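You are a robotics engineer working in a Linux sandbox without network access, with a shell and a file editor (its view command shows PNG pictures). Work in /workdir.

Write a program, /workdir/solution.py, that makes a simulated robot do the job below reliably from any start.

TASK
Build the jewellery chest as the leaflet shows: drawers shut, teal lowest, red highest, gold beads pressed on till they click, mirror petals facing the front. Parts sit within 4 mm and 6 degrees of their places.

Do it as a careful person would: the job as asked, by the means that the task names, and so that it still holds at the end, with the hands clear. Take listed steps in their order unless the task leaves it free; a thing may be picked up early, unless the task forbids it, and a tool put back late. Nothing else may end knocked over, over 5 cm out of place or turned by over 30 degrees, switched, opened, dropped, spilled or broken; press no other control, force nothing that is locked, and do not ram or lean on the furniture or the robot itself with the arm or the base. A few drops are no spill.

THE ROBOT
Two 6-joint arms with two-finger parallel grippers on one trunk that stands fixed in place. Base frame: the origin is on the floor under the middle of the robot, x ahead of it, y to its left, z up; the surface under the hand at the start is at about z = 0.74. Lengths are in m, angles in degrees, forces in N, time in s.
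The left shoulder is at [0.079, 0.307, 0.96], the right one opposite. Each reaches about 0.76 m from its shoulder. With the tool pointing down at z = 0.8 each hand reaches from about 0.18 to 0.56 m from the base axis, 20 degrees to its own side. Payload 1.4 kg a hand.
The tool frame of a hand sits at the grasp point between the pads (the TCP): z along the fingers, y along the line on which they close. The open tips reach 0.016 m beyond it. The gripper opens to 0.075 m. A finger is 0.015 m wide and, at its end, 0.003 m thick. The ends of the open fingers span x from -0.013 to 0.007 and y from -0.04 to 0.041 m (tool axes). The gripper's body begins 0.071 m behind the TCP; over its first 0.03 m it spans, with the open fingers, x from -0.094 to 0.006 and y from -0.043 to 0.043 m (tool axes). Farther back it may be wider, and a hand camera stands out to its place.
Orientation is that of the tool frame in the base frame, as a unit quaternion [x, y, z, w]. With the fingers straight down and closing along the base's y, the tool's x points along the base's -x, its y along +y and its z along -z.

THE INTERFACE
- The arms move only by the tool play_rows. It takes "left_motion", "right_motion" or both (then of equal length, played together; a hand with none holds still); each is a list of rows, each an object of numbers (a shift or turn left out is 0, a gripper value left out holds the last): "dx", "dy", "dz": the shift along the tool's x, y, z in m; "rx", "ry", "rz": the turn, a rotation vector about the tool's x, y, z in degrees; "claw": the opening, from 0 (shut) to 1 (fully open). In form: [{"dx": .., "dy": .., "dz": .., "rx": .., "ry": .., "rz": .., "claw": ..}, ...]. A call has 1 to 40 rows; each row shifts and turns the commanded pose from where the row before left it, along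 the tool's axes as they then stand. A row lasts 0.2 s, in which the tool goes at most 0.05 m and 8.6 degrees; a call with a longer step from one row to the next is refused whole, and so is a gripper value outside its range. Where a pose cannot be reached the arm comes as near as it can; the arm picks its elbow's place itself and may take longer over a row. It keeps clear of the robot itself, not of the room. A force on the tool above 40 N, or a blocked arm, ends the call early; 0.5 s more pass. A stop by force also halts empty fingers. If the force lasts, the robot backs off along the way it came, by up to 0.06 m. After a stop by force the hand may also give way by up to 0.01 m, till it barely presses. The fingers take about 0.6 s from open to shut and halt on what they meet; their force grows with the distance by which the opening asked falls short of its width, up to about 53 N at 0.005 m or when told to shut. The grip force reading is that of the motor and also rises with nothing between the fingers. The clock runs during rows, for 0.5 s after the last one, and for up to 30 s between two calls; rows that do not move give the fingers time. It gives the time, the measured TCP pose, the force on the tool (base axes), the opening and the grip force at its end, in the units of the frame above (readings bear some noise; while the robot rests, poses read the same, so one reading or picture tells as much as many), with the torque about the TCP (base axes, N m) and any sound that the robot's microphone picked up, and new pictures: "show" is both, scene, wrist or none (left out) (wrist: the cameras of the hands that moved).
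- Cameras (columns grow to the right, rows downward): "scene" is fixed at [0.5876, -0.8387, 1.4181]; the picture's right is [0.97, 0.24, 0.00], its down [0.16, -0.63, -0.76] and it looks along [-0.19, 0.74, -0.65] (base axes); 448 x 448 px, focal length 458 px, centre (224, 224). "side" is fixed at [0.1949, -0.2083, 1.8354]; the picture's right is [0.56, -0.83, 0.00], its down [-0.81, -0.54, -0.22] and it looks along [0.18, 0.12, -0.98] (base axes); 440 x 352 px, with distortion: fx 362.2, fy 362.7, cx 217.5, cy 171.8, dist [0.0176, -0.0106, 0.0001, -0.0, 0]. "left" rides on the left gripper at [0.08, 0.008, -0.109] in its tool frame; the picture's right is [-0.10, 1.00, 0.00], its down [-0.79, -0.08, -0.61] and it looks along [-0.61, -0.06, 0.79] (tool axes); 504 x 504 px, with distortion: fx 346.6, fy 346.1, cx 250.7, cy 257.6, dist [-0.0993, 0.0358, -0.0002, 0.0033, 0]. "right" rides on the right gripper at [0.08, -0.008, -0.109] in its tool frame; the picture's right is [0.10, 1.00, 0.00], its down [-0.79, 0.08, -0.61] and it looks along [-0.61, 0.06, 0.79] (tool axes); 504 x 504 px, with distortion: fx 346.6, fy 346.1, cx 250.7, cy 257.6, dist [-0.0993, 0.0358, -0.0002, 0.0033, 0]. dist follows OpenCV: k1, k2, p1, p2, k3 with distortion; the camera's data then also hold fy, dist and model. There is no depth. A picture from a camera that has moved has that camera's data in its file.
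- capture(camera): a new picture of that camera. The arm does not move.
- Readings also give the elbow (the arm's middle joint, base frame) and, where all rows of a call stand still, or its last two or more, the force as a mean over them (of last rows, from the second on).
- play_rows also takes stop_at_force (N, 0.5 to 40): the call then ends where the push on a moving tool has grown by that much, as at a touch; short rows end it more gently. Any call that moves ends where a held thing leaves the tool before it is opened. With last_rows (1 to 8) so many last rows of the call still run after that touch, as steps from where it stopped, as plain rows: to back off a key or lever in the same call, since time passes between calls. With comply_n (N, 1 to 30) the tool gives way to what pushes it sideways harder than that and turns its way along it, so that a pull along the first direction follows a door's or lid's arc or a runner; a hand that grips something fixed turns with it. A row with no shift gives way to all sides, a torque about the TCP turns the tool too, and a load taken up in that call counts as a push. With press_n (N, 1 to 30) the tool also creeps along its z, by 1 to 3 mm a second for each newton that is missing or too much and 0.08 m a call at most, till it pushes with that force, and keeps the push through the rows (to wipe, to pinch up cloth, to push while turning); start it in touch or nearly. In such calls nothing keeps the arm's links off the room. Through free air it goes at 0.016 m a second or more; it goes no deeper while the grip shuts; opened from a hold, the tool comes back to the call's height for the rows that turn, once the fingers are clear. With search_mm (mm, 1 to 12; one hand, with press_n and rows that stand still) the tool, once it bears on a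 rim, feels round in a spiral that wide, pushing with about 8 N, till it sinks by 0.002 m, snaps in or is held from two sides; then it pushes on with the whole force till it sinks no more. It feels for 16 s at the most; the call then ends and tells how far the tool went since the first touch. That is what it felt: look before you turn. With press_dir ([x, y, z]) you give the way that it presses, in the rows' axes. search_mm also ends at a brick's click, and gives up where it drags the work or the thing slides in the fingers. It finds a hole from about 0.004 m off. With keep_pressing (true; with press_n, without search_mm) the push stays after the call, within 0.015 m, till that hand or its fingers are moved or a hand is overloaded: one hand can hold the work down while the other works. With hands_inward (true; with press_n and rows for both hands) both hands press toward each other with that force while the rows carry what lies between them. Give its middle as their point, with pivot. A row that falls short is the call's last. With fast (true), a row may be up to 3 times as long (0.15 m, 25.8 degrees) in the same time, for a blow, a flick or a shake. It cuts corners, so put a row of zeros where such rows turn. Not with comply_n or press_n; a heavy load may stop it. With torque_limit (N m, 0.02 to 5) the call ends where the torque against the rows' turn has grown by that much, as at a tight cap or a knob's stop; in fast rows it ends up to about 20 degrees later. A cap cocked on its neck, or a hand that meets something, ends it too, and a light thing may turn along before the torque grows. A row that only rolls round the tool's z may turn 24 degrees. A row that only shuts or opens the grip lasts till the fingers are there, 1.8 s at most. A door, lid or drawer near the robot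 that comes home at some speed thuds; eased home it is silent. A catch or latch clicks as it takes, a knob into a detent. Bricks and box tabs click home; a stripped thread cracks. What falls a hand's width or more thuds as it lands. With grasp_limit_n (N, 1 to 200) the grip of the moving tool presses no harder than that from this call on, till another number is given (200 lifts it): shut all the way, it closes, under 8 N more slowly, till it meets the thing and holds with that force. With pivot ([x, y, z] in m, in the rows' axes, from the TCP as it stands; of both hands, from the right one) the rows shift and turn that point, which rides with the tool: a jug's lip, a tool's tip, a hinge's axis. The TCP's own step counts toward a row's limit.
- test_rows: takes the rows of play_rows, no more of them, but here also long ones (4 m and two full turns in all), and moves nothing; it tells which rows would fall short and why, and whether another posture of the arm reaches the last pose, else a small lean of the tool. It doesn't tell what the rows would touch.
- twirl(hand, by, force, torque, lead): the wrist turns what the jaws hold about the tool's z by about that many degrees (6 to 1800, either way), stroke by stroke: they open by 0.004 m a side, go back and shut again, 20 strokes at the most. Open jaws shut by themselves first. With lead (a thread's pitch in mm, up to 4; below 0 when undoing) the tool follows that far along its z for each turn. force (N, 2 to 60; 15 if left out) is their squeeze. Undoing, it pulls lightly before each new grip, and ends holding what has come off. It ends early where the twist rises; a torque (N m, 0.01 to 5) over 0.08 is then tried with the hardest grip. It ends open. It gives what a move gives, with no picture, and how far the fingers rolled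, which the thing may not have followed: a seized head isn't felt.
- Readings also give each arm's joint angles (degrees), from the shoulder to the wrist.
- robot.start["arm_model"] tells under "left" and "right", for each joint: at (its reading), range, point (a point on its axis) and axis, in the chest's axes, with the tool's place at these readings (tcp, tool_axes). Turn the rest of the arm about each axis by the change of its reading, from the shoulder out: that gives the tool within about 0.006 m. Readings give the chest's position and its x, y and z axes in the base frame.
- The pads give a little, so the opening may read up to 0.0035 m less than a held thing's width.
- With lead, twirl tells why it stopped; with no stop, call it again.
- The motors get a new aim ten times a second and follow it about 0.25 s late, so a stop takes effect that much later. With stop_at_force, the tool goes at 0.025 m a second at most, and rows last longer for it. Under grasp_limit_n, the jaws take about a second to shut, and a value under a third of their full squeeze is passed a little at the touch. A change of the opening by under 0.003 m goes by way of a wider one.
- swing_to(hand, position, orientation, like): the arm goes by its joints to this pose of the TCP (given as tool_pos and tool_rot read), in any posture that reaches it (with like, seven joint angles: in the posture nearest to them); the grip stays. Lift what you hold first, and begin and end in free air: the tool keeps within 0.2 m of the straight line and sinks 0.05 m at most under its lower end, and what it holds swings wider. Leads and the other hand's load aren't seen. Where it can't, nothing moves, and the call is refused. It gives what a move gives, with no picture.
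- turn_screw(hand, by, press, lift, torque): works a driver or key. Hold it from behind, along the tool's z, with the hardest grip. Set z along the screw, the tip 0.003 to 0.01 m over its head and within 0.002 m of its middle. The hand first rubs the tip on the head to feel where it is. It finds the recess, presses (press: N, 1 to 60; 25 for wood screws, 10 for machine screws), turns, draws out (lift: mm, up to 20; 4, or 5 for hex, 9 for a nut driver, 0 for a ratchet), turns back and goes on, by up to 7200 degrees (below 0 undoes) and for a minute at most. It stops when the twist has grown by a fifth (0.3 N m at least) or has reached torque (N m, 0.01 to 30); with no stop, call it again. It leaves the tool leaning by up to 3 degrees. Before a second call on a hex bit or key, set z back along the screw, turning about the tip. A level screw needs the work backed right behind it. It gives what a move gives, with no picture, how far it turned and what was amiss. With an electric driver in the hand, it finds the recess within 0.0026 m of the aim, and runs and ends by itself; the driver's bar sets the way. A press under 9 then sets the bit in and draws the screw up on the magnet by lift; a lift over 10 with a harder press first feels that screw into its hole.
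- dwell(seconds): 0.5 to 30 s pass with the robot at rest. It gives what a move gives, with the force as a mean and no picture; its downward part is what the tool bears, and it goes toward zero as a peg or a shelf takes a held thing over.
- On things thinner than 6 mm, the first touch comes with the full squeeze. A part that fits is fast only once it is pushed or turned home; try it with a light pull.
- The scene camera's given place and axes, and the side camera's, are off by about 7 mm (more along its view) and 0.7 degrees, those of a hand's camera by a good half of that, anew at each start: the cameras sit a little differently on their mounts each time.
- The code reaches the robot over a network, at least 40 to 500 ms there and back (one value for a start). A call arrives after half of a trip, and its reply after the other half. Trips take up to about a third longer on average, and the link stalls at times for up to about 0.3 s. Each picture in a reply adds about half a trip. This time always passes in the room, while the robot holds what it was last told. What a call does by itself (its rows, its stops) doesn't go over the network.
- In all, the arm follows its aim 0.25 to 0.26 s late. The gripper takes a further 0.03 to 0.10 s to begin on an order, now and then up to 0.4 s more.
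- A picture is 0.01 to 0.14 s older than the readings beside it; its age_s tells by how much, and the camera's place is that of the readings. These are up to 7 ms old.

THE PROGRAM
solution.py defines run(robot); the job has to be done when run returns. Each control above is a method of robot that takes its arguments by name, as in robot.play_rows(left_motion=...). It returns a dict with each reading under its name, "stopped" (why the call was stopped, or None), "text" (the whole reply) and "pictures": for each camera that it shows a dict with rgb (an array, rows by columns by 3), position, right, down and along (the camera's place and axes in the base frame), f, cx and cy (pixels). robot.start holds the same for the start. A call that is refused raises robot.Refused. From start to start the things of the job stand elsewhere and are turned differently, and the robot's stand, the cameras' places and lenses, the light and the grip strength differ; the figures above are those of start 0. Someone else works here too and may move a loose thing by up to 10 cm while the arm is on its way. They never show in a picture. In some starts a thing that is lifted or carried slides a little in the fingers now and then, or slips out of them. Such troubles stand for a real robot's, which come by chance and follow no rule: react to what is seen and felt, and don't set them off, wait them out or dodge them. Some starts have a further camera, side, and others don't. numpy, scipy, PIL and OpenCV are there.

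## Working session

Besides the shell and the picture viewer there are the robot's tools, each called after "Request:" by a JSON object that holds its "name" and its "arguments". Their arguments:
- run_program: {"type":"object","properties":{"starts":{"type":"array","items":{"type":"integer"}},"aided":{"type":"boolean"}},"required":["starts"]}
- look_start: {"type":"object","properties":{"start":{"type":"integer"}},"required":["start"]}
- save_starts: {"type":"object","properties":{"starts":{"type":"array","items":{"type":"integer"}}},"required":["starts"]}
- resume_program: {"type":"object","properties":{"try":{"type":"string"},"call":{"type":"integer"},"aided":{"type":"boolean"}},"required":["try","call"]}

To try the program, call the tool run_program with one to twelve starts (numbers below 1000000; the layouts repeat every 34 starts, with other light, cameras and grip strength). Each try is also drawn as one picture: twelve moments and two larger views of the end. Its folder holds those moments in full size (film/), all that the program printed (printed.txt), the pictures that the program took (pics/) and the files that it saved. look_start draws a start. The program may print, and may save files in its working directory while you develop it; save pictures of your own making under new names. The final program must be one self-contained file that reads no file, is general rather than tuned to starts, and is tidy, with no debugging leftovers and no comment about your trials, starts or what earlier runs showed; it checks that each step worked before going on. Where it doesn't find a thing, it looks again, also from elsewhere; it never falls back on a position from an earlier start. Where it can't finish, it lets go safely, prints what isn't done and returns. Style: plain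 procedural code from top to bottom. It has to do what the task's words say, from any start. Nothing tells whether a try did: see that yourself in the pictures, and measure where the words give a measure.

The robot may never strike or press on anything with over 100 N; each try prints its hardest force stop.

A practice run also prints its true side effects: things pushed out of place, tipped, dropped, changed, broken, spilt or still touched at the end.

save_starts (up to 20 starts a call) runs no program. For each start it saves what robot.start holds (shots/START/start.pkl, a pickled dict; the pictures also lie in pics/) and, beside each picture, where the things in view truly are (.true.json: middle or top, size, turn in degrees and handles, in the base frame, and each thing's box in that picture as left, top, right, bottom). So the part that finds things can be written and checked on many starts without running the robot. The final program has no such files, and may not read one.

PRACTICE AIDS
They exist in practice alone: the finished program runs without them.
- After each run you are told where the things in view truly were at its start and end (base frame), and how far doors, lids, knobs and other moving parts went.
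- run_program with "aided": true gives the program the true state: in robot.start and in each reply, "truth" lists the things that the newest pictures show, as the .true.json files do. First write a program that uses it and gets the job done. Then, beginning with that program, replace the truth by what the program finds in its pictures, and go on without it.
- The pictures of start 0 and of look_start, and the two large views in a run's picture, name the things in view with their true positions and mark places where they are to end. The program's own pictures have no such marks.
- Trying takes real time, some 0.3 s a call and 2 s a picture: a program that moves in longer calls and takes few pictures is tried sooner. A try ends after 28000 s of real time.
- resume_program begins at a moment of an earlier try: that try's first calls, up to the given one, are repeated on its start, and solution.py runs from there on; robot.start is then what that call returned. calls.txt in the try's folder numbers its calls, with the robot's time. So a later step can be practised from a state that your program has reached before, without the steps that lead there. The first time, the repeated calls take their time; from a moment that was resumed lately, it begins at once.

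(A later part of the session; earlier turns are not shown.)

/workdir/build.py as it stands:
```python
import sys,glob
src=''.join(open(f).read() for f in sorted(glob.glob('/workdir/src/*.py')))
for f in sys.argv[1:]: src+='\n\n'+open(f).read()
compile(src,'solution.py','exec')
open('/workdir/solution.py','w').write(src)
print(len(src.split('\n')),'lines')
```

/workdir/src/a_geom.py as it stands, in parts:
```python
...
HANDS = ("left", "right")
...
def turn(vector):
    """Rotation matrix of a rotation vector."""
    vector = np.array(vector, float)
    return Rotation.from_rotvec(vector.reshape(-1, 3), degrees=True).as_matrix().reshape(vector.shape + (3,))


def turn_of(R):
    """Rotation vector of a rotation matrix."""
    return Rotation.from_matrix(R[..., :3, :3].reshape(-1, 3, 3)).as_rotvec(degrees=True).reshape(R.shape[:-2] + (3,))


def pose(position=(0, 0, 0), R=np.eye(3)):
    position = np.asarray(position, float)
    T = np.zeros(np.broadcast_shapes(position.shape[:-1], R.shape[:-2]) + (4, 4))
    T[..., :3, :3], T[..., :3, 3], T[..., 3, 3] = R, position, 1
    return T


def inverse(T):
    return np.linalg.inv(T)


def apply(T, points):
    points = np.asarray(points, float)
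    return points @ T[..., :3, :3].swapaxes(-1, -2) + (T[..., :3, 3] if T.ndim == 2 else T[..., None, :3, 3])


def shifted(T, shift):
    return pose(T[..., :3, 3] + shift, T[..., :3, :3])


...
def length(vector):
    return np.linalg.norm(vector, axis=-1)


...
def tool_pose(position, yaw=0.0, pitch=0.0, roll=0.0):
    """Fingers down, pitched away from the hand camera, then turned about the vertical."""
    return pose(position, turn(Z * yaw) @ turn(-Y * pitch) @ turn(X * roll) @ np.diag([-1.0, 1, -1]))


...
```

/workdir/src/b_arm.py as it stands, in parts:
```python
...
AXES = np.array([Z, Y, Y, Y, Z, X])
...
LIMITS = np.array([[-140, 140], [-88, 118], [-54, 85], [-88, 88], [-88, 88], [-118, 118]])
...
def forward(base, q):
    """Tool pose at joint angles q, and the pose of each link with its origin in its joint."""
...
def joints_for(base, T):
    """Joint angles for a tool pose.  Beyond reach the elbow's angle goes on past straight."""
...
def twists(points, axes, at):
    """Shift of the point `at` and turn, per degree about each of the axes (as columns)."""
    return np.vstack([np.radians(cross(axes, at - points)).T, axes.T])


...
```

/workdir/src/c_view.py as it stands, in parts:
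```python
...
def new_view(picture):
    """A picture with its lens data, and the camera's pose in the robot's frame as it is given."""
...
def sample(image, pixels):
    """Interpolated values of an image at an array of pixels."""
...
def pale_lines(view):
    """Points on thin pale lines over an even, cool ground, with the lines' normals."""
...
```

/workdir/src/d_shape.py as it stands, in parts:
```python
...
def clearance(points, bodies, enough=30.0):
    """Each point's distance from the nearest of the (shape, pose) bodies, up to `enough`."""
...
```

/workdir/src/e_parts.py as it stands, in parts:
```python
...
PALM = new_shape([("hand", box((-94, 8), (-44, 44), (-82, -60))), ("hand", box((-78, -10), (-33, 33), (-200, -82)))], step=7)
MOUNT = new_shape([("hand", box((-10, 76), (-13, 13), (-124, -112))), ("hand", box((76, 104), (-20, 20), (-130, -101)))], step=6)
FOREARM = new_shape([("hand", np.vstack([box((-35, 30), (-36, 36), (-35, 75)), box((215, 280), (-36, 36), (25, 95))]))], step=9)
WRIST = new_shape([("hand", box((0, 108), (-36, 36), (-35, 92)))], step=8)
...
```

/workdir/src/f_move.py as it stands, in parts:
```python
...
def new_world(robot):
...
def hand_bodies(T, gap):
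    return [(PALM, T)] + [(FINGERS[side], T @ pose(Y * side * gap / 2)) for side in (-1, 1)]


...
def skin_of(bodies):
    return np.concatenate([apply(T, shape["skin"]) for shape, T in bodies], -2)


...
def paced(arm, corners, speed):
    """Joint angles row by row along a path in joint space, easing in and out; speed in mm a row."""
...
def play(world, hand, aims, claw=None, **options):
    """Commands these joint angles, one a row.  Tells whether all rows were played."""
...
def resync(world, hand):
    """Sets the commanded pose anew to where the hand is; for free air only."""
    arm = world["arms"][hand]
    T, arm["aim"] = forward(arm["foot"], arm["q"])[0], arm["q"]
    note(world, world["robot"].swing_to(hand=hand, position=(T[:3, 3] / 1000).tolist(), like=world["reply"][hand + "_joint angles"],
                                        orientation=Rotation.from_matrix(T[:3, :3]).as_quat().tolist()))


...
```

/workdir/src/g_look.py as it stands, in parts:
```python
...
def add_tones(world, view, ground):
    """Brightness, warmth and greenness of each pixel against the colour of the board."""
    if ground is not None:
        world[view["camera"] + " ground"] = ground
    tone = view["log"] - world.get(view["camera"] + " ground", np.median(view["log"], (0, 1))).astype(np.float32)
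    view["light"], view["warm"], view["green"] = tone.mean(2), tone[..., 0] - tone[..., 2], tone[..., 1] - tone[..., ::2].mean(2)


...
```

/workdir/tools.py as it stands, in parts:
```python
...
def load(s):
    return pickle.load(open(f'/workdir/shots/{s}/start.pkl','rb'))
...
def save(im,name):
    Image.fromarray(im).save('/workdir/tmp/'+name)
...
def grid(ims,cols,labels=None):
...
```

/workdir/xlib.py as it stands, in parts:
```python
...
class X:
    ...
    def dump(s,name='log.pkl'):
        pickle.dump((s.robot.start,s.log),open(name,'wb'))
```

```bash
cd /workdir && grep -v look# runs/014*/printed.txt
```

```text
right creep
[[-1.68  0.69 -3.24  0.06  0.16  0.12 -1.98  0.27 -2.93  0.03  0.08  0.   -2.59  0.64 -1.73  0.07 -0.14 -0.11]
 [-1.33  0.21 -0.94 -0.05  0.05 -0.   -1.37  0.33 -1.07  0.01 -0.01 -0.01 -2.41  0.29 -0.05  0.03 -0.08 -0.17]
 [-0.73  0.4  -1.29 -0.05 -0.3   0.   -0.91  0.45 -1.41 -0.02 -0.24 -0.02 -1.9   0.47 -0.41  0.   -0.32 -0.2 ]
 [-0.84  0.11 -0.64 -0.16 -0.06 -0.12 -1.03  0.06 -0.53 -0.11 -0.1  -0.1  -2.01  0.17  0.38 -0.11 -0.17 -0.29]
 [-1.54  0.52 -1.06  0.2   0.16 -0.21 -1.35  0.37 -0.76  0.29  0.03 -0.2  -2.88  0.87 -0.11  0.29  0.   -0.3 ]
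 [-0.75  0.51  0.02 -0.05 -0.17  0.   -0.74  0.06  0.19 -0.07 -0.24 -0.03 -1.89  0.42  1.02 -0.04 -0.31 -0.23]
 [-0.67  0.52 -0.01  0.19 -0.18 -0.1  -0.82  0.33  0.11  0.2  -0.19 -0.07 -1.72  0.35  1.31  0.2  -0.26 -0.26]
 [-1.74 -0.21 -0.61 -0.04 -0.3  -0.11 -1.84 -0.7  -1.16  0.07 -0.22 -0.19 -2.86 -0.11  0.33 -0.04 -0.36 -0.28]]
[[ 30.4  16.9   0.  113.3  39.   94.   32.5]
 [ 30.3  16.7   0.  113.1  39.4  94.   32.4]
 [ 30.3  16.7   0.  113.2  39.2  94.1  32.5]
 [ 30.3  16.7   0.  112.9  39.6  94.2  32.5]
 [ 30.2  16.6   0.  113.2  39.3  93.8  32.6]
 [ 30.4  16.6   0.  113.   39.5  94.2  32.5]
 [ 30.2  16.5   0.  113.   39.4  93.9  32.4]
 [ 30.3  16.4   0.  113.4  39.2  94.2  32.6]]
sd read [0.43 0.27 0.96 0.12 0.18 0.1 ] given [0.43 0.34 0.92 0.13 0.12 0.07] true [0.43 0.28 0.87 0.13 0.12 0.06] true-read [0.11 0.15 0.21 0.03 0.08 0.04]
right step3
[[-1.36 -0.49  0.54 -0.17 -0.17 -0.01 -1.28 -0.68  0.76 -0.07 -0.16  0.   -2.46 -0.57  1.85 -0.06 -0.25 -0.19]
 [-1.16 -0.57 -1.08 -0.01 -0.19 -0.46 -1.74 -0.66 -1.59 -0.08 -0.01 -0.38 -1.93 -0.03  0.64 -0.05 -0.41 -0.58]
 [-0.19 -0.14  0.54  0.08 -0.06 -0.11 -0.42 -0.21  0.32  0.15 -0.06 -0.12 -1.33 -0.22  1.57  0.13 -0.14 -0.32]
 [-0.66 -0.07 -0.57 -0.02 -0.18 -0.34 -0.74 -0.56 -0.64 -0.01 -0.16 -0.34 -1.41 -0.14  0.92  0.05 -0.33 -0.51]
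 [-0.19  0.22  1.09 -0.04 -0.41 -0.23 -0.43  0.31  0.9   0.06 -0.44 -0.23 -1.47 -0.13  2.03  0.   -0.46 -0.44]
 [ 0.3   0.62  0.99 -0.03 -0.42 -0.34  0.14  0.45  0.77 -0.02 -0.36 -0.37 -0.76  0.36  1.89 -0.05 -0.41 -0.55]
 [-0.39  0.34  0.29  0.21 -0.19 -0.33 -0.67  0.16  0.15  0.22 -0.22 -0.25 -1.78  0.11  1.28  0.03 -0.33 -0.33]
 [-0.1  -0.32  0.64  0.2   0.06 -0.1  -0.07 -0.48  0.9   0.23 -0.04 -0.07 -1.16 -0.02  1.8   0.2  -0.14 -0.2 ]]
[[ 30.3  16.4   0.  113.   39.7  94.1  32.4]
 [ 30.2  16.6   0.  113.2  39.3  94.2  32.8]
 [ 30.1  16.6   0.  112.8  39.7  93.9  32.4]
 [ 30.2  16.7   0.  113.   39.4  94.1  32.7]
 [ 30.3  16.4   0.  113.   39.5  94.2  32.6]
 [ 30.3  16.6   0.  112.7  39.6  94.3  32.8]
 [ 30.2  16.5   0.  113.   39.4  93.9  32.6]
 [ 30.   16.6   0.  112.8  39.7  93.8  32.2]]
sd read [0.52 0.39 0.71 0.12 0.15 0.14] given [0.58 0.43 0.83 0.12 0.14 0.13] true [0.48 0.25 0.47 0.09 0.12 0.14] true-read [0.21 0.28 0.27 0.08 0.07 0.07]
right ramp6
[[-1.57 -2.64 -0.44 -0.25 -0.17 -0.24 -1.74 -2.88 -0.44 -0.11 -0.09 -0.33 -2.76 -2.49  0.64 -0.26 -0.28 -0.42]
 [-0.84 -0.2  -0.26 -0.28 -0.29 -0.01 -1.08 -0.1  -0.27 -0.28 -0.27 -0.09 -1.98 -0.51  0.93 -0.29 -0.31 -0.29]
 [-1.96 -1.05  0.3  -0.05  0.29  0.11 -2.05 -1.06  0.17 -0.05  0.22  0.09 -2.92 -1.    1.15 -0.07  0.13 -0.08]
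 [-1.38 -1.53  0.42 -0.13  0.29 -0.24 -1.75 -1.75  0.15 -0.17  0.22 -0.27 -2.01 -1.35  1.45 -0.16  0.09 -0.43]
 [-0.45 -0.25 -0.19 -0.16  0.17  0.1  -0.59 -0.02 -0.05 -0.11  0.11  0.12 -1.28 -0.31  0.83 -0.14  0.04 -0.02]
 [-1.26 -0.37  0.03  0.06 -0.06  0.12 -1.26 -0.67 -0.02  0.03 -0.03  0.08 -2.29 -0.74  0.89 -0.   -0.11 -0.12]
 [-1.65 -1.25 -0.62 -0.04  0.17 -0.   -1.93 -1.16 -0.53 -0.03  0.09 -0.03 -2.67 -1.49  0.22 -0.05  0.05 -0.2 ]
 [-1.84 -1.38 -0.53 -0.27 -0.06 -0.13 -2.06 -1.37 -0.48 -0.25 -0.08 -0.18 -2.62 -1.21  0.58 -0.25 -0.17 -0.36]]
[[ 30.   16.3   0.  113.4  39.4  94.3  32.4]
 [ 30.4  16.6   0.  113.   39.6  94.4  32.6]
 [ 30.1  16.6   0.  112.9  39.9  93.9  32.2]
 [ 30.   16.7   0.  112.8  40.   94.   32.4]
 [ 30.2  16.9   0.  112.6  39.9  94.   32.2]
 [ 30.1  16.5   0.  113.   39.6  94.   32.2]
 [ 30.1  16.6   0.  113.1  39.6  93.9  32.3]
 [ 30.2  16.5   0.  113.2  39.6  94.3  32.5]]
sd read [0.48 0.77 0.35 0.12 0.2  0.14] given [0.5  0.87 0.26 0.1  0.16 0.16] true [0.51 0.64 0.35 0.1  0.16 0.15] true-read [0.18 0.21 0.12 0.03 0.05 0.04]
small steps
   [-2.51 -1.09 -1.69 -0.26  0.17 -0.13] [-3.67 -1.03 -0.86 -0.24  0.07 -0.35] [30.3, 16.6, 0.0, 113.3, 39.5, 94.2, 32.5]
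   [-2.7  -0.89 -1.89 -0.15  0.28 -0.13] [-3.93 -0.67 -0.88 -0.11  0.15 -0.32] [30.2, 16.7, 0.0, 113.3, 39.5, 94.0, 32.5]
   [-2.8  -0.79 -1.9  -0.15  0.28 -0.13] [-3.97 -0.67 -0.91 -0.11  0.16 -0.32] [30.3, 16.7, 0.0, 113.3, 39.5, 94.0, 32.6]
   [-3.09 -1.   -2.5  -0.15  0.28 -0.13] [-4.23 -0.78 -1.64 -0.12  0.16 -0.32] [30.3, 16.7, 0.0, 113.5, 39.3, 94.0, 32.6]
   [-3.19 -1.1  -2.6  -0.15  0.28 -0.13] [-4.33 -0.8  -1.7  -0.13  0.18 -0.32] [30.3, 16.7, 0.0, 113.5, 39.3, 94.0, 32.6]
   [-4.63 -1.11 -4.64 -0.13  0.73 -0.25] [-6.07 -0.35 -3.39 -0.02  0.52 -0.31] [30.2, 16.9, 0.0, 113.8, 39.2, 93.7, 32.6]
   [-4.73 -0.82 -4.48 -0.03  0.61 -0.12] [-6.14 -0.35 -3.61 -0.04  0.56 -0.3 ] [30.3, 16.9, 0.0, 113.8, 39.2, 93.7, 32.7]
   [-4.92 -0.44 -4.78 -0.03  0.61 -0.12] [-6.11 -0.27 -3.95 -0.    0.51 -0.33] [30.4, 16.9, 0.0, 113.9, 39.0, 93.8, 32.7]
   [-4.92 -0.34 -4.98 -0.03  0.61 -0.12] [-6.07 -0.21 -4.06  0.01  0.49 -0.33] [30.4, 16.9, 0.0, 113.9, 39.0, 93.7, 32.7]
   [-5.88 -0.08 -6.09 -0.04  0.6  -0.12] [-6.98  0.06 -5.14  0.01  0.52 -0.34] [30.5, 16.9, 0.0, 114.2, 38.7, 93.8, 32.8]
   [-6.08  0.13 -6.09  0.08  0.72 -0.11] [-7.21  0.38 -5.13  0.13  0.59 -0.32] [30.5, 16.9, 0.0, 114.2, 38.7, 93.6, 32.8]
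   [-5.87  0.12 -6.71  0.08  0.6  -0.11] [-7.19  0.43 -5.72  0.14  0.56 -0.32] [30.5, 16.9, 0.0, 114.3, 38.6, 93.6, 32.8]
   [-7.3  -0.36 -9.14 -0.02  1.52 -0.13] [-8.98  0.28 -8.27 -0.06  1.41 -0.29] [30.4, 17.6, 0.0, 114.1, 39.0, 93.3, 32.8]
   [-7.49 -0.08 -9.13 -0.14  1.52 -0.14] [-8.97  0.31 -8.27 -0.06  1.41 -0.29] [30.5, 17.6, 0.0, 114.1, 38.9, 93.3, 32.8]
```

```bash
cd /workdir && cat > tmp/t14.py <<'E'
exec(open('/workdir/dev.py').read())
import re
out,FL,FR=pickle.load(open(glob.glob('runs/013*/coll.pkl')[0],'rb'))
F={'left':FL,'right':FR}
def bodies(h,T,g):
    q=joints_for(F[h],T); tool,links=forward(F[h],q)
    return dict(palm=[(PALM,tool)],fing=hand_bodies(tool,g)[1:],mount=[(MOUNT,tool)],wrist=[(WRIST,links[3])],fore=[(FOREARM,links[2])])
D=[]
for Ts,gaps,r in out:
    m=[int(x) for x in re.findall(r'fall short: row (\d+)',r)]
    k=min(m) if m else None
    if k==1: continue
    i=k-1 if k else 38
    A,B=bodies('left',Ts['left'][i],gaps[0]),bodies('right',Ts['right'][i],gaps[1])
    d={}
    for a in A:
        for b in B:
            key='-'.join(sorted((a,b))); d[key]=min(d.get(key,999),clearance(skin_of(A[a]),B[b],200).min(),clearance(skin_of(B[b]),A[a],200).min())
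    D.append((Ts,gaps,k))
    s=sorted(d.items(),key=lambda x:x[1])[:4]
    print(k,gaps,[(a,round(b)) for a,b in s],'' if not k else re.findall(r'\(row \d+: ([a-z ]+)',r)[0][14:])
pickle.dump(D,open('tmp/coll.pkl','wb'))
E
python tmp/t14.py | sort -k1,1 | awk 'NR<=400' | cut -c1-150 | awk '/^None/{n++; if(n%3) next} {print}'
```

```text
13 [30 30] [('palm-palm', -22), ('fing-palm', -17), ('wrist-wrist', -12), ('fing-fing', -9)] meet the other arm
20 [ 5 75] [('palm-palm', -20), ('palm-wrist', -18), ('wrist-wrist', -16), ('fing-palm', -10)] meet the other arm
25 [ 5 30] [('palm-palm', -29), ('fing-palm', -26), ('wrist-wrist', -15), ('palm-wrist', -10)] meet the other arm
28 [5 5] [('palm-wrist', -19), ('palm-palm', -15), ('fing-palm', -11), ('fing-fing', -8)] meet the other arm
29 [ 5 30] [('palm-palm', -13), ('wrist-wrist', -11), ('fing-palm', -10), ('palm-wrist', -6)] meet the other arm
34 [30  5] [('palm-palm', -11), ('fing-palm', -10), ('fing-fing', -2), ('palm-wrist', 9)] meet the other arm
36 [5 5] [('palm-palm', -17), ('palm-wrist', -12), ('fing-palm', -11), ('fing-fing', -8)] meet the other arm
38 [30  5] [('palm-palm', -21), ('fing-palm', -11), ('fing-fing', -9), ('palm-wrist', -4)] meet the other arm
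38 [5 5] [('mount-wrist', -23), ('fing-fing', -7), ('mount-palm', 0), ('fing-palm', 7)] meet the other arm
None [ 5 30] [('fing-fing', -6), ('fing-palm', 8), ('palm-palm', 32), ('mount-palm', 38)] 
None [ 5 30] [('fing-palm', -31), ('palm-palm', -26), ('palm-wrist', -19), ('wrist-wrist', -15)] 
None [ 5 30] [('palm-palm', -27), ('fing-palm', -22), ('fing-fing', -8), ('fing-wrist', 9)] 
None [ 5 75] [('fing-fing', -4), ('palm-palm', 4), ('fing-mount', 7), ('fing-palm', 15)] 
None [ 5 75] [('fing-mount', 23), ('fing-fing', 29), ('mount-palm', 29), ('fing-palm', 39)] 
None [ 5 75] [('fing-palm', -11), ('palm-palm', -10), ('fing-fing', -9), ('mount-mount', 2)] 
None [ 5 75] [('fing-palm', -6), ('fing-fing', -6), ('palm-palm', -5), ('palm-wrist', 35)] 
None [ 5 75] [('palm-palm', -12), ('fing-palm', -11), ('fing-fing', -8), ('mount-palm', 8)] 
None [30  5] [('fing-fing', -7), ('fing-palm', 1), ('palm-palm', 18), ('mount-palm', 35)] 
None [30  5] [('fing-fing', 7), ('fing-palm', 16), ('fing-wrist', 30), ('fing-fore', 30)] 
None [30  5] [('fing-palm', -28), ('palm-palm', -25), ('palm-wrist', -9), ('fing-fing', -9)] 
None [30  5] [('palm-palm', -28), ('fing-palm', -17), ('fing-fing', -9), ('palm-wrist', 4)] 
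None [30 30] [('fing-fing', -4), ('palm-palm', 25), ('fing-palm', 29), ('palm-wrist', 59)] 
None [30 30] [('fing-fing', -6), ('fing-palm', 16), ('palm-palm', 25), ('fing-mount', 56)] 
None [30 30] [('fing-fing', 8), ('fing-palm', 14), ('palm-palm', 20), ('mount-palm', 30)] 
None [30 30] [('palm-palm', -8), ('fing-fing', -7), ('fing-palm', -5), ('palm-wrist', 26)] 
None [30 75] [('fing-palm', -11), ('fing-fing', -9), ('palm-palm', -6), ('fing-mount', -6)] 
None [30 75] [('mount-wrist', -15), ('mount-palm', -13), ('fing-fing', -8), ('fing-palm', -8)] 
None [30 75] [('palm-palm', -30), ('wrist-wrist', -29), ('mount-palm', -22), ('palm-wrist', -11)] 
None [5 5] [('fing-palm', -11), ('palm-palm', -10), ('fing-fing', -9), ('fing-wrist', 10)] 
None [5 5] [('palm-palm', -29), ('fing-palm', -20), ('palm-wrist', -10), ('fing-fing', -8)] 
None [75  5] [('fing-fing', -1), ('fing-palm', 16), ('palm-palm', 24), ('fing-wrist', 60)] 
None [75  5] [('fing-fing', -7), ('fing-palm', 3), ('palm-palm', 10), ('fing-wrist', 26)] 
None [75  5] [('fing-palm', -10), ('fing-fing', -8), ('palm-wrist', 5), ('fing-wrist', 6)] 
None [75  5] [('palm-palm', -12), ('fing-palm', -11), ('fing-fing', -8), ('mount-palm', -2)] 
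None [75  5] [('wrist-wrist', -14), ('fing-palm', -11), ('palm-palm', -11), ('fing-fing', -7)] 
None [75 30] [('fing-fing', -4), ('fing-palm', 13), ('palm-palm', 41), ('fing-mount', 50)] 
None [75 30] [('fing-fing', -8), ('fing-palm', -6), ('palm-palm', 6), ('mount-mount', 13)] 
None [75 30] [('fing-palm', -11), ('fing-fing', -9), ('palm-palm', -8), ('palm-wrist', 15)] 
None [75 30] [('palm-palm', -13), ('fing-palm', -11), ('fing-fing', -7), ('mount-palm', 11)] 
None [75 30] [('palm-palm', -9), ('fing-palm', -8), ('fing-fing', -7), ('mount-palm', -7)] 
None [75 75] [('fing-fing', -6), ('fing-palm', 10), ('palm-palm', 40), ('fing-mount', 44)] 
None [75 75] [('fing-fing', 5), ('fing-palm', 27), ('palm-palm', 43), ('fing-mount', 71)] 
None [75 75] [('fing-palm', -12), ('fing-fing', -9), ('palm-palm', -4), ('mount-palm', 12)] 
None [75 75] [('fing-palm', 5), ('fing-fing', 10), ('palm-palm', 12), ('fing-mount', 17)] 
None [75 75] [('palm-wrist', -33), ('wrist-wrist', -30), ('palm-palm', -19), ('fing-palm', -11)] 
```

```bash
cd /workdir && cat > tmp/exp9.py <<'E'
def rows_of(poses):
    return [dict(zip(("dx", "dy", "dz", "rx", "ry", "rz"), map(float, np.r_[step[:3, 3] / 1000, turn_of(step)]))) for step in inverse(poses[:-1]) @ poses[1:]]
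def run(robot):
    world=new_world(robot); L,R=(world['arms'][h] for h in HANDS)
    for h in HANDS: resync(world,h)
    rng=np.random.default_rng(0); out=[]; log=[]
    def draw(h,c,far):
        s=1 if h=='left' else -1
        while True:
            T=tool_pose(c+rng.normal(size=3)*15,rng.uniform(-100,20)*s,rng.uniform(0,90),rng.normal()*15)@pose(R=turn(Z*rng.uniform(-90,90)))
            w=np.array([T@pose(-Z*d) for d in np.linspace(far,-20,38)]); q=joints_for(world['arms'][h]['foot'],w)
            if min((q-LIMITS[:,0]).min(),(LIMITS[:,1]-q).min())>3: return w,q
    play(world,'right',paced(R,np.array([R['aim'],[-25,-10,0,75,0,0]]),30))
    for k in range(14):
        c=np.array([rng.uniform(330,450),rng.uniform(-20,60),rng.uniform(950,1020)])
        w,q=draw('left',c,20); g=rng.choice([5,30,75])
        play(world,'left',paced(L,np.array([L['aim'],q[19]]),35),g)
        r=world['reply']; log.append((L['aim'],L['q'],r['left_contact_force'],r['left_wrist_torque'],r['left_joint angles']))
        for n in range(22):
            w,q=draw('right',w[19][:3,3] if n==0 else c,128); g2=rng.choice([5,30,75])
            rows=rows_of(np.concatenate([forward(R['foot'],R['aim'])[0][None],shifted(w[0],(0,-120,40))[None],w])); rows[0]['claw']=g2/75
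            try: t=robot.test_rows(right_motion=rows)['text']
            except robot.Refused as e: t='REFUSED '+str(e)
            out.append((L['q'],L['aim'],g,w,g2,t))
    pickle.dump((out,L['foot'],R['foot'],log),open('coll.pkl','wb'))
E
python build.py tmp/expbase.py tmp/exp9.py tmp/devlog.py
cat > tmp/t14.py <<'E'
exec(open('/workdir/dev.py').read())
import re
out,FL,FR,log=pickle.load(open(glob.glob('runs/015*/coll.pkl')[0],'rb'))
F={'left':FL,'right':FR}
def bodies(h,T,g):
    q=joints_for(F[h],T); tool,links=forward(F[h],q)
    return dict(palm=[(PALM,tool)],fing=hand_bodies(tool,g)[1:],mount=[(MOUNT,tool)],wrist=[(WRIST,links[3])],fore=[(FOREARM,links[2])])
D=[]
for q,aim,g,w,g2,r in out:
    m=re.findall(r'fall short: row ([\d, ]+)',r)
    rows=[int(x) for x in m[0].replace(',',' ').split()] if m else []
    k=min(rows) if rows else None
    if k and k<=2 or 'REF' in r: continue
    i=k-2 if k else 37
    A,B=bodies('left',forward(FL,q)[0],g),bodies('right',w[i],g2)
    d={}
    for a in A:
        for b in B:
            key='-'.join(sorted((a,b))); d[key]=min(d.get(key,999),clearance(skin_of(A[a]),B[b],200).min(),clearance(skin_of(B[b]),A[a],200).min())
    D.append((q,g,w,g2,k and i))
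    s=sorted(d.items(),key=lambda x:x[1])[:3]
    print('hit' if k else 'free',round(s[0][1]),g,g2,' '.join(f'{a}:{round(b)}' for a,b in s))
pickle.dump((D,F),open('tmp/coll.pkl','wb'))
for aim,q,f,t,j in log:
    tool,links=forward(FL,q); J=twists(links[:,:3,3],(links[:,:3,:3]@AXES[...,None])[...,0],tool[:3,3])
    tau=np.degrees(J[:3].T@f)/1000+J[3:].T@t
    print('zK',aim-q,tau)
E
```

```text
957 lines
```

Request:
{"name": "run_program", "arguments": {"starts": [1]}}

```text
start 1: the program ran to its end; ended at 76 s after 325 calls; force stops 0; side effects: none; picture: runs/015_start1/film.png
truly, at the start (base frame, m): chest side panel middle [0.48, 0.031, 0.816], turned 0.0 degrees; chest side panel middle [0.48, 0.089, 0.816], turned 0.0 degrees; chest back panel middle [0.48, 0.151, 0.816], turned 0.0 degrees; marble chest top middle [0.372, 0.259, 0.759], turned -20.0 degrees; teal chest drawer middle [0.353, -0.265, 0.765], turned -90.0 degrees; purple chest drawer middle [0.483, -0.265, 0.765], turned -90.0 degrees; red chest drawer middle [0.483, -0.395, 0.765], turned -90.0 degrees; tall crest petal middle [0.341, 0.034, 0.791], turned 0.0 degrees; short crest petal middle [0.34, 0.092, 0.779], turned 0.0 degrees; short crest petal middle [0.34, 0.15, 0.779], turned 0.0 degrees; gold drawer bead middle [0.345, -0.365, 0.755], turned -90.0 degrees; gold drawer bead middle [0.345, -0.415, 0.755], turned -90.0 degrees; gold drawer bead middle [0.345, -0.465, 0.755], turned -90.0 degrees; grey project board middle [0.405, -0.1, 0.753], turned -90.0 degrees; marble chest plinth middle [0.453, -0.1, 0.759], turned -90.0 degrees
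truly, at the end (base frame, m): chest side panel middle [0.48, 0.031, 0.816], turned 0.0 degrees; chest side panel middle [0.48, 0.089, 0.816], turned 0.0 degrees; chest back panel middle [0.48, 0.151, 0.816], turned 0.0 degrees; marble chest top middle [0.372, 0.259, 0.759], turned -20.0 degrees; teal chest drawer middle [0.353, -0.265, 0.765], turned -90.0 degrees; purple chest drawer middle [0.483, -0.265, 0.765], turned -90.0 degrees; red chest drawer middle [0.483, -0.395, 0.765], turned -90.0 degrees; tall crest petal middle [0.341, 0.034, 0.791], turned 0.0 degrees; short crest petal middle [0.34, 0.092, 0.779], turned 0.0 degrees; short crest petal middle [0.34, 0.15, 0.779], turned 0.0 degrees; gold drawer bead middle [0.345, -0.365, 0.755], turned -90.0 degrees; gold drawer bead middle [0.345, -0.415, 0.755], turned -90.0 degrees; gold drawer bead middle [0.345, -0.465, 0.755], turned -90.0 degrees; marble chest plinth middle [0.453, -0.1, 0.759], turned -90.0 degrees; grey project board middle [0.405, -0.1, 0.753], turned -90.0 degrees; chest leaflet middle [0.7, -0.034, 0.873], turned -86.0 degrees
```

```bash
cd /workdir && python tmp/t14.py > tmp/o.txt; grep -c . tmp/o.txt; grep hit tmp/o.txt | sort -k2,2n | awk 'NR%5==0'; grep hit tmp/o.txt | sort -k2,2n | tail -5; echo; grep free tmp/o.txt | sort -k2,2n | awk 'NR%4==0' | head -12; grep zK tmp/o.txt
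```

```text
230
hit -27 30 30 palm-palm:-27 fing-palm:-26 palm-wrist:-10
hit -25 75 5 palm-palm:-25 fing-palm:-19 fing-fing:-4
hit -18 30 75 fing-palm:-18 palm-palm:-18 mount-palm:-10
hit -11 30 30 fing-palm:-11 fing-fing:-8 palm-palm:-6
hit -11 75 5 fing-palm:-11 palm-palm:-11 fing-fing:-6
hit -9 5 75 fing-wrist:-9 fing-palm:-3 palm-wrist:-2
hit -6 75 30 fing-fing:-6 fing-palm:-6 fore-wrist:-2
hit 2 5 30 fing-palm:2 fing-wrist:5 palm-palm:8
hit 11 30 5 fing-fing:11 palm-wrist:12 fing-palm:13
hit 5 5 30 palm-wrist:5 fing-wrist:6 fing-palm:11
hit 6 30 30 fing-palm:6 fing-wrist:9 palm-wrist:15
hit 8 30 75 fing-wrist:8 fing-fore:8 palm-wrist:14
hit 11 30 5 fing-fing:11 palm-wrist:12 fing-palm:13
hit 21 30 30 fing-palm:21 palm-wrist:24 fore-palm:25

free -30 30 30 mount-palm:-30 fing-palm:-11 fing-fing:-9
free -23 30 75 palm-palm:-23 fing-palm:-18 fing-fing:-6
free -21 30 5 palm-palm:-21 fing-palm:-18 fing-fing:-8
free -19 5 5 fing-palm:-19 palm-palm:-16 fing-fing:-9
free -17 30 30 fing-palm:-17 palm-palm:-12 fing-fing:-7
free -16 5 75 palm-palm:-16 fing-palm:-15 fing-fing:-9
free -15 5 75 fing-palm:-15 palm-palm:-13 fing-fing:-6
free -14 30 30 wrist-wrist:-14 palm-wrist:-10 fing-palm:-9
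free -14 75 75 palm-palm:-14 fing-palm:-12 fing-fing:-8
free -12 5 75 mount-mount:-12 fing-palm:-8 fing-fing:-8
free -11 30 5 fing-palm:-11 palm-palm:-10 fing-fing:-8
free -11 30 75 fing-palm:-11 fing-fing:-8 palm-palm:-1
zK [-0.11 -0.26  0.24 -0.35  0.07  0.19] [-0.07  0.07 -0.32 -0.11 -0.11 -0.05]
zK [-0.25 -0.13 -0.5   1.58  0.51 -1.77] [ 0.17 -0.06  0.18  0.07  0.1   0.08]
zK [ 0.13  0.82 -1.29  0.76 -0.35 -0.01] [-0.78 -0.04  0.6   0.69 -0.12 -0.14]
zK [-0.33 -0.19  0.03  0.09  0.42  0.13] [-0.43 -0.66 -0.94 -0.43 -0.12  0.05]
zK [-0.29 -0.39 -0.57  0.9   0.52 -0.45] [0.1  0.49 0.56 0.27 0.04 0.01]
zK [ 0.14  0.53 -0.54  0.27 -0.39  0.08] [-0.25  0.15  0.44  0.25 -0.03 -0.04]
zK [-0.29  0.15  0.05 -0.1   0.47 -0.7 ] [0.11 0.91 1.11 0.61 0.1  0.05]
zK [-0.01 -0.03 -0.33  0.15 -0.08 -0.31] [ 0.42 -0.58 -1.24 -0.81  0.1  -0.  ]
zK [-0.26 -0.39  0.35 -0.07  0.53  0.32] [ 0.17 -0.02 -0.26 -0.2   0.06  0.04]
zK [-0.03 -0.25  0.33 -0.55 -0.16 -0.1 ] [-0.34  0.48  0.87  0.44 -0.09 -0.11]
zK [-0.08  0.44 -0.76  0.5  -0.06 -0.37] [ 0.12 -0.11  0.02  0.    0.01  0.01]
zK [-0.27  0.29 -0.36  0.51  0.45 -0.6 ] [-0.25 -0.09 -0.57 -0.38 -0.11 -0.09]
zK [0.05 0.05 0.18 0.09 0.07 0.24] [ 0.02  0.24  0.26  0.12  0.02 -0.05]
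zK [ 0.03 -0.26 -0.    0.36 -0.24 -0.28] [ 0.01  0.32 -0.27 -0.11  0.08  0.01]
```

```bash
cd /workdir && cat > tmp/t15.py <<'E'
exec(open('/workdir/dev.py').read())
D,F=pickle.load(open('tmp/coll.pkl','rb'))
def pts(h,q,ext,mode):
    tool,links=forward(F[h],q); p=list(links[2:5,:3,3])
    p.append(apply(links[4],[ext,0,0]) if mode==0 else apply(tool,[0,0,-166.3+ext]))
    return np.vstack([np.linspace(a,b,15) for a,b in zip(p[:-1],p[1:])])
for mode in (0,1):
  for ext in (0,20,40,60,80,100):
    H=[];Fr=[]
    for q,g,w,g2,i in D:
        A=pts('left',q,ext,mode); d=lambda k: length(A[:,None]-pts('right',joints_for(F['right'],w[k]),ext,mode)).min()
        if i: H.append(d(i))
        else: Fr.append(min(d(k) for k in (20,30,37)))
    print(mode,ext,'hit',np.percentile(H,[0,10,50,90,100]),'free',np.percentile(Fr,[0,5,10]))
E
python tmp/t15.py
```

```text
0 0 hit [121.35 128.75 155.32 206.03 222.65] free [112.29 141.67 150.21]
0 20 hit [ 97.56 115.23 139.15 189.01 202.96] free [104.24 124.64 129.7 ]
0 40 hit [ 70.68  96.22 125.14 171.79 185.05] free [ 88.06 104.13 110.38]
0 60 hit [ 44.09  73.79 111.72 156.17 167.74] free [65.87 83.26 90.65]
0 80 hit [ 19.09  49.78  95.43 140.3  150.63] free [44.2  57.18 68.75]
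0 100 hit [  9.    32.51  79.21 122.93 133.74] free [24.5  36.56 47.28]
1 0 hit [100.7  123.48 152.98 206.03 222.65] free [ 84.36 127.25 137.77]
1 20 hit [103.88 118.01 152.83 199.62 212.5 ] free [ 74.   120.99 131.81]
1 40 hit [ 95.81 108.67 145.73 185.1  197.96] free [ 63.96 108.4  122.38]
1 60 hit [ 83.21  95.12 134.87 170.29 184.07] free [ 53.78  94.25 102.23]
1 80 hit [ 67.13  79.56 120.42 156.77 167.04] free [42.91 72.83 81.17]
1 100 hit [ 48.72  61.   105.91 142.19 151.52] free [32.35 49.24 57.32]
```

```bash
cd /workdir && cat > tmp/t15.py <<'E'
exec(open('/workdir/dev.py').read())
D,F=pickle.load(open('tmp/coll.pkl','rb'))
def bodies(h,q,g):
    tool,links=forward(F[h],q)
    return hand_bodies(tool,g)+[(MOUNT,tool)],[(WRIST,links[3]),(FOREARM,links[2])]
def dist(A,B): return min(clearance(skin_of(A),B,200).min(),clearance(skin_of(B),A,200).min())
H=[];Fr=[]
for q,g,w,g2,i in D:
    A=bodies('left',q,g); B=bodies('right',joints_for(F['right'],w[i or 37]),g2)
    (H if i else Fr).append([dist(A[0],B[0]),dist(A[0][:1],B[1]),dist(A[1],B[0][:1]),dist(A[0][1:3],B[1]),dist(A[1],B[0][1:3]),dist(A[1],B[1])])
H=np.array(H);Fr=np.array(Fr)
print(H[np.argsort(H[:,1:].min(1))].round(0)); print(np.sort(Fr[:,1:].min(1))[:30])
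E
python tmp/t15.py
```

```text
[[-14.  13.  -1.  58.   2. -20.]
 [ 19.  75.   3. 122.   7. -19.]
 [-16.  18.  12.  42.  19. -18.]
 [-27. -10.  19.  -0.  10.  33.]
 [-16.  40. -10.  21.  -5.  13.]
 [-25.  -9.  19.   8.  21.  13.]
 [ -3.  82.  -2.  79.  -9.  53.]
 [-11.  -8.  48.  -2.  54.  48.]
 [-18.  -8.  26.   7.  64.  35.]
 [ -9.  44.  -7. 140.   4.  45.]
 [ 11.  59.  -6. 113.   1.  35.]
 [-11.  -1.  22.  69.   7.  -6.]
 [-24.  -5.  31.   6.  41.   1.]
 [-11.  53.   5.  50.  -5.   4.]
 [-32.  -5.   4.   5.   6.  -0.]
 [-11.  42.  -4.  21.   2.  -2.]
 [-26.  -4.  32.  -1.  30.  22.]
 [-26.  -3.  10.   6.   9.  31.]
 [-25.  -3.  15.  -0.  12.  16.]
 [-13.  21.  -3.  14.   4.  67.]
 [ -6.  61.   4.  69.   5.  -2.]
 [-18.   2.  39.  -2.  52.  12.]
 [-27.  -1.  30.   9.  55.   9.]
 [ -0.  54.   3.  77.  -0.  10.]
 [  1.  35.  -0. 117.   1.  43.]
 [ -4.  38.  -0.  75.   0.   2.]
 [-29.  13.   0.   7.  10.  29.]
 [-10.  14.  10.  61.  18.   0.]
 [-11.  41.   1.  70.   3.  17.]
 [-11.  37.   1.  13.  15.  33.]
 [-10.  75.   3.  37.   5.  36.]
 [-27.   3.  26.   6.  30.   6.]
 [ 15.  56.   5. 119.   5.  24.]
 [ 11.  85.   5.  81.   6.  75.]
 [ -4.  94.   5.  37.  17.  47.]
 [  2.  37.  12.  81.   5.  32.]
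 [ -6.  90.  13.  51.   7.  59.]
 [-19.  58.   7.  70.  21.  24.]
 [ 28.  65.  14. 137.   8.  16.]
 [ -7.  40.   8.  66.  15.  17.]
 [  2.  77.   9.  42.  17.  45.]
 [  6.  93.  15. 114.   9.  33.]
 [ 11.  92.  11.  63.  15.  61.]
 [-11.  32.  13.  16.  21.  62.]
 [ -9.  46.  21.  88.  13.  16.]
 [ 21.  63.  24. 146.  27.  26.]]
[-14.   -13.98  -9.64  -9.25  -8.82  -6.19  -5.96  -5.61  -2.05  -1.64  -0.61  -0.53  -0.14   0.55   1.01   1.13   1.26   1.33   1.38   1.41   2.25   2.84   3.41   3.66   3.73   4.35   4.57   5.6
   6.04   6.05]
```

```bash
cd /workdir && cat > tmp/t16.py <<'E'
exec(open('/workdir/dev.py').read())
V=pickle.load(open('tmp/V.pkl','rb')); print(V[('v',17)].keys())
save(grid([V[('v',i)]['rgb'] for i in (17,20,24,26,27,13)],3),'a.png')
E
python tmp/t16.py
```

```text
dict_keys(['rgb', 'log', 'lens', 'dist', 'given', 'pose', 'gap'])
```

View /workdir/tmp/a.png

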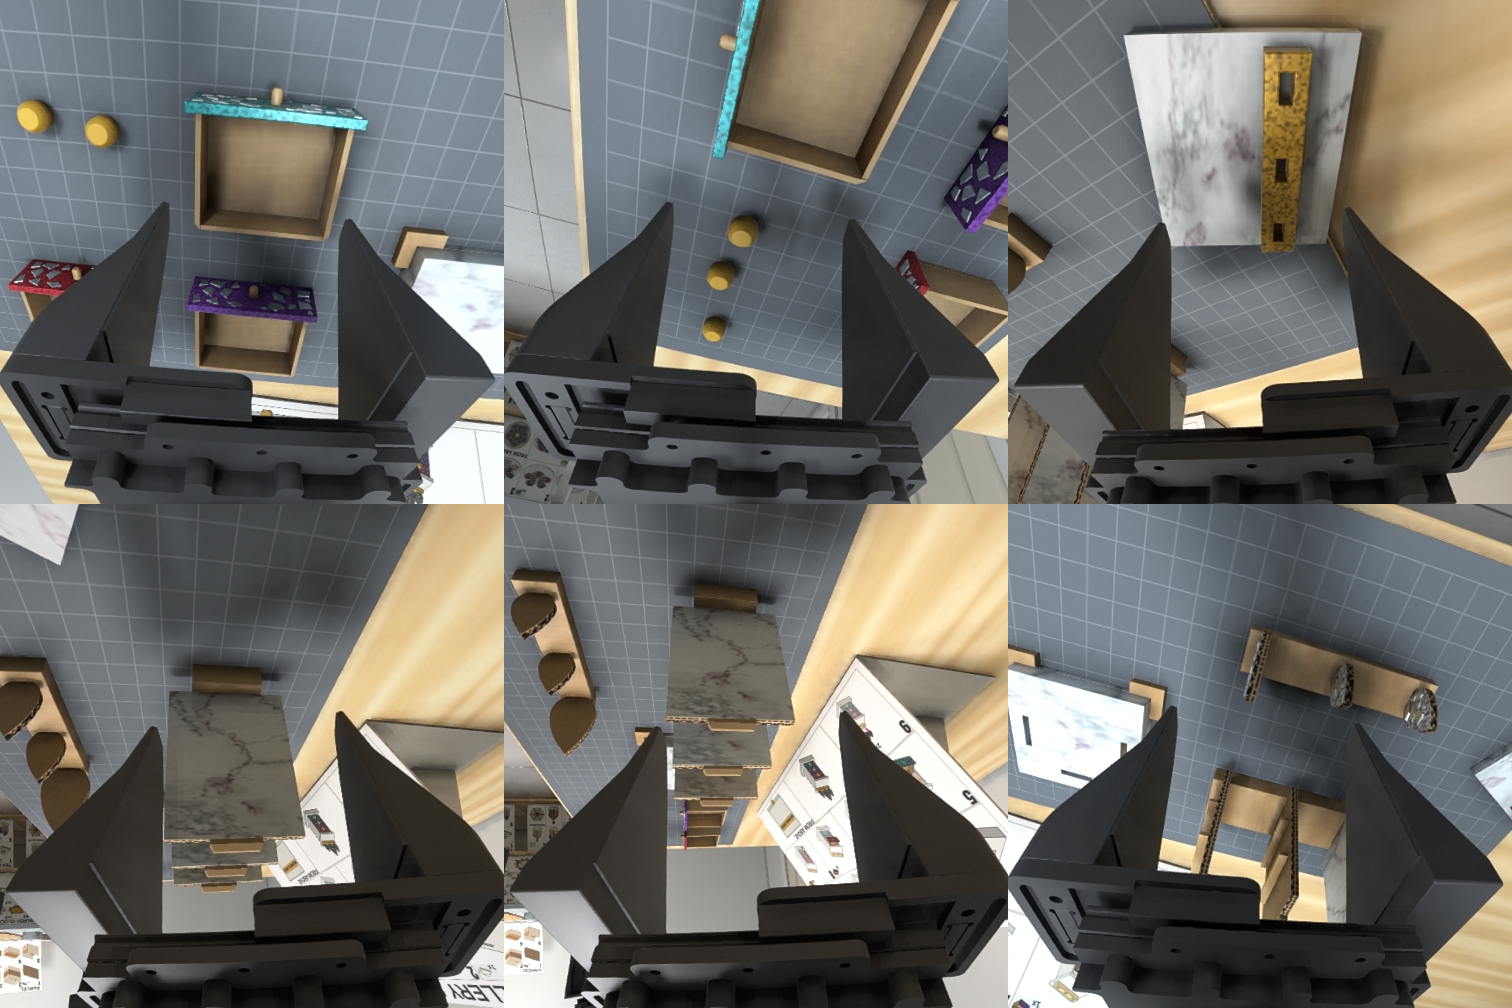

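```bash
cd /workdir && cat > tmp/t16.py <<'E'
exec(open('/workdir/dev.py').read())
V=pickle.load(open('tmp/V.pkl','rb'))
def toned(v):
    px,n=pale_lines(v); g=np.median(sample(v['log'],px+3.5*n),0); v['camera']='x'; add_tones({},v,g); return v
P={17:dict(teal=(280,113),purple=(250,312),purplef=(215,297),red=(30,285),bead=(35,116),beadside=(101,143),floor=(265,170),floor2=(220,140),wall=(265,222),rim=(330,180),table=(20,400),plinth=(470,290),shadow=(260,80),board=(100,250),hand=(110,300),jig=(415,240)),
24:dict(marble=(150,100),marble2=(200,200),marble3=(320,100),gold=(280,130),gold2=(270,200),table=(430,100),tshadow=(380,130),shadow=(200,280)),
26:dict(panel=(220,230),panel2=(250,300),petal=(20,210),petal2=(65,290),rack=(225,178),tab=(235,342),shadow=(260,100),leaf=(440,300)),
13:dict(mirror=(412,205),mirror2=(336,185),plinth=(80,230))}
for i,p in P.items():
    v=toned(V[('v',i)])
    for n,(x,y) in p.items(): print(i,n,np.array([v[k][y-2:y+3,x-2:x+3].mean() for k in('light','warm','green')]),v['rgb'][y,x])
G=[]
for s in range(40):
    st=load(s)
    for h in HANDS:
        v=new_view(st['pictures'][h]); px,n=pale_lines(v); g=np.median(sample(v['log'],px+3.5*n),0); G.append([g.mean(),g[0]-g[2],g[1]-g[::2].mean()])
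G=np.array(G); print(np.percentile(G,[0,10,50,90,100],axis=0))
E
python tmp/t16.py
```

```text
17 teal [ 0.43 -0.38  0.23] [136 237 247]
17 purple [-0.64 -0.11 -0.45] [ 78  57 105]
17 purplef [-0.68 -0.12 -0.29] [59 56 78]
17 red [-0.55  0.89 -0.5 ] [100  23  30]
17 bead [0.23 1.02 0.27] [246 213 107]
17 beadside [0.12 1.01 0.26] [227 191  91]
17 floor [-0.01  0.51  0.04] [148 128  99]
17 floor2 [-0.47  0.51  0.03] [89 75 58]
17 wall [-0.58  0.59  0.04] [81 67 49]
17 rim [-0.51  0.54  0.04] [85 72 53]
17 table [-0.68  0.09 -0.02] [87 88 91]
17 plinth [0.66 0.12 0.01] [248 255 255]
17 shadow [-0.16 -0.   -0.  ] [ 96 105 115]
17 board [-0.07  0.   -0.01] [109 118 129]
17 hand [-0.66  0.09 -0.01] [56 58 60]
17 jig [0.3  0.55 0.04] [211 179 138]
24 marble [0.6  0.07 0.  ] [226 229 229]
24 marble2 [0.42 0.07 0.01] [190 192 190]
24 marble3 [0.11 0.11 0.01] [135 135 131]
24 gold [-0.31  1.05  0.25] [133 104  44]
24 gold2 [-0.6   1.01  0.23] [104  81  36]
24 table [0.22 0.51 0.06] [189 161 119]
24 tshadow [0.07 0.52 0.07] [161 137 100]
24 shadow [-0.08 -0.    0.  ] [108 112 116]
26 panel [-0.06  0.16  0.03] [95 90 81]
26 panel2 [-0.23  0.18 -0.02] [85 75 71]
26 petal [-0.46  0.54  0.07] [70 56 37]
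26 petal2 [-0.43  0.62  0.07] [77 59 37]
26 rack [-0.37  0.52  0.06] [75 58 38]
26 tab [0.06 0.52 0.05] [129 102  72]
26 shadow [-0.3  -0.03  0.01] [69 71 71]
26 leaf [-0.61  0.3   0.04] [49 43 34]
13 mirror [-0.15  0.22  0.02] [80 80 76]
13 mirror2 [-0.37  0.23  0.01] [103 102  97]
13 plinth [ 0.76  0.14 -0.  ] [253 255 255]
[[ 4.57 -0.21 -0.02]
 [ 4.71 -0.13 -0.  ]
 [ 4.84 -0.05  0.01]
 [ 4.97  0.04  0.03]
 [ 5.08  0.15  0.04]]
```

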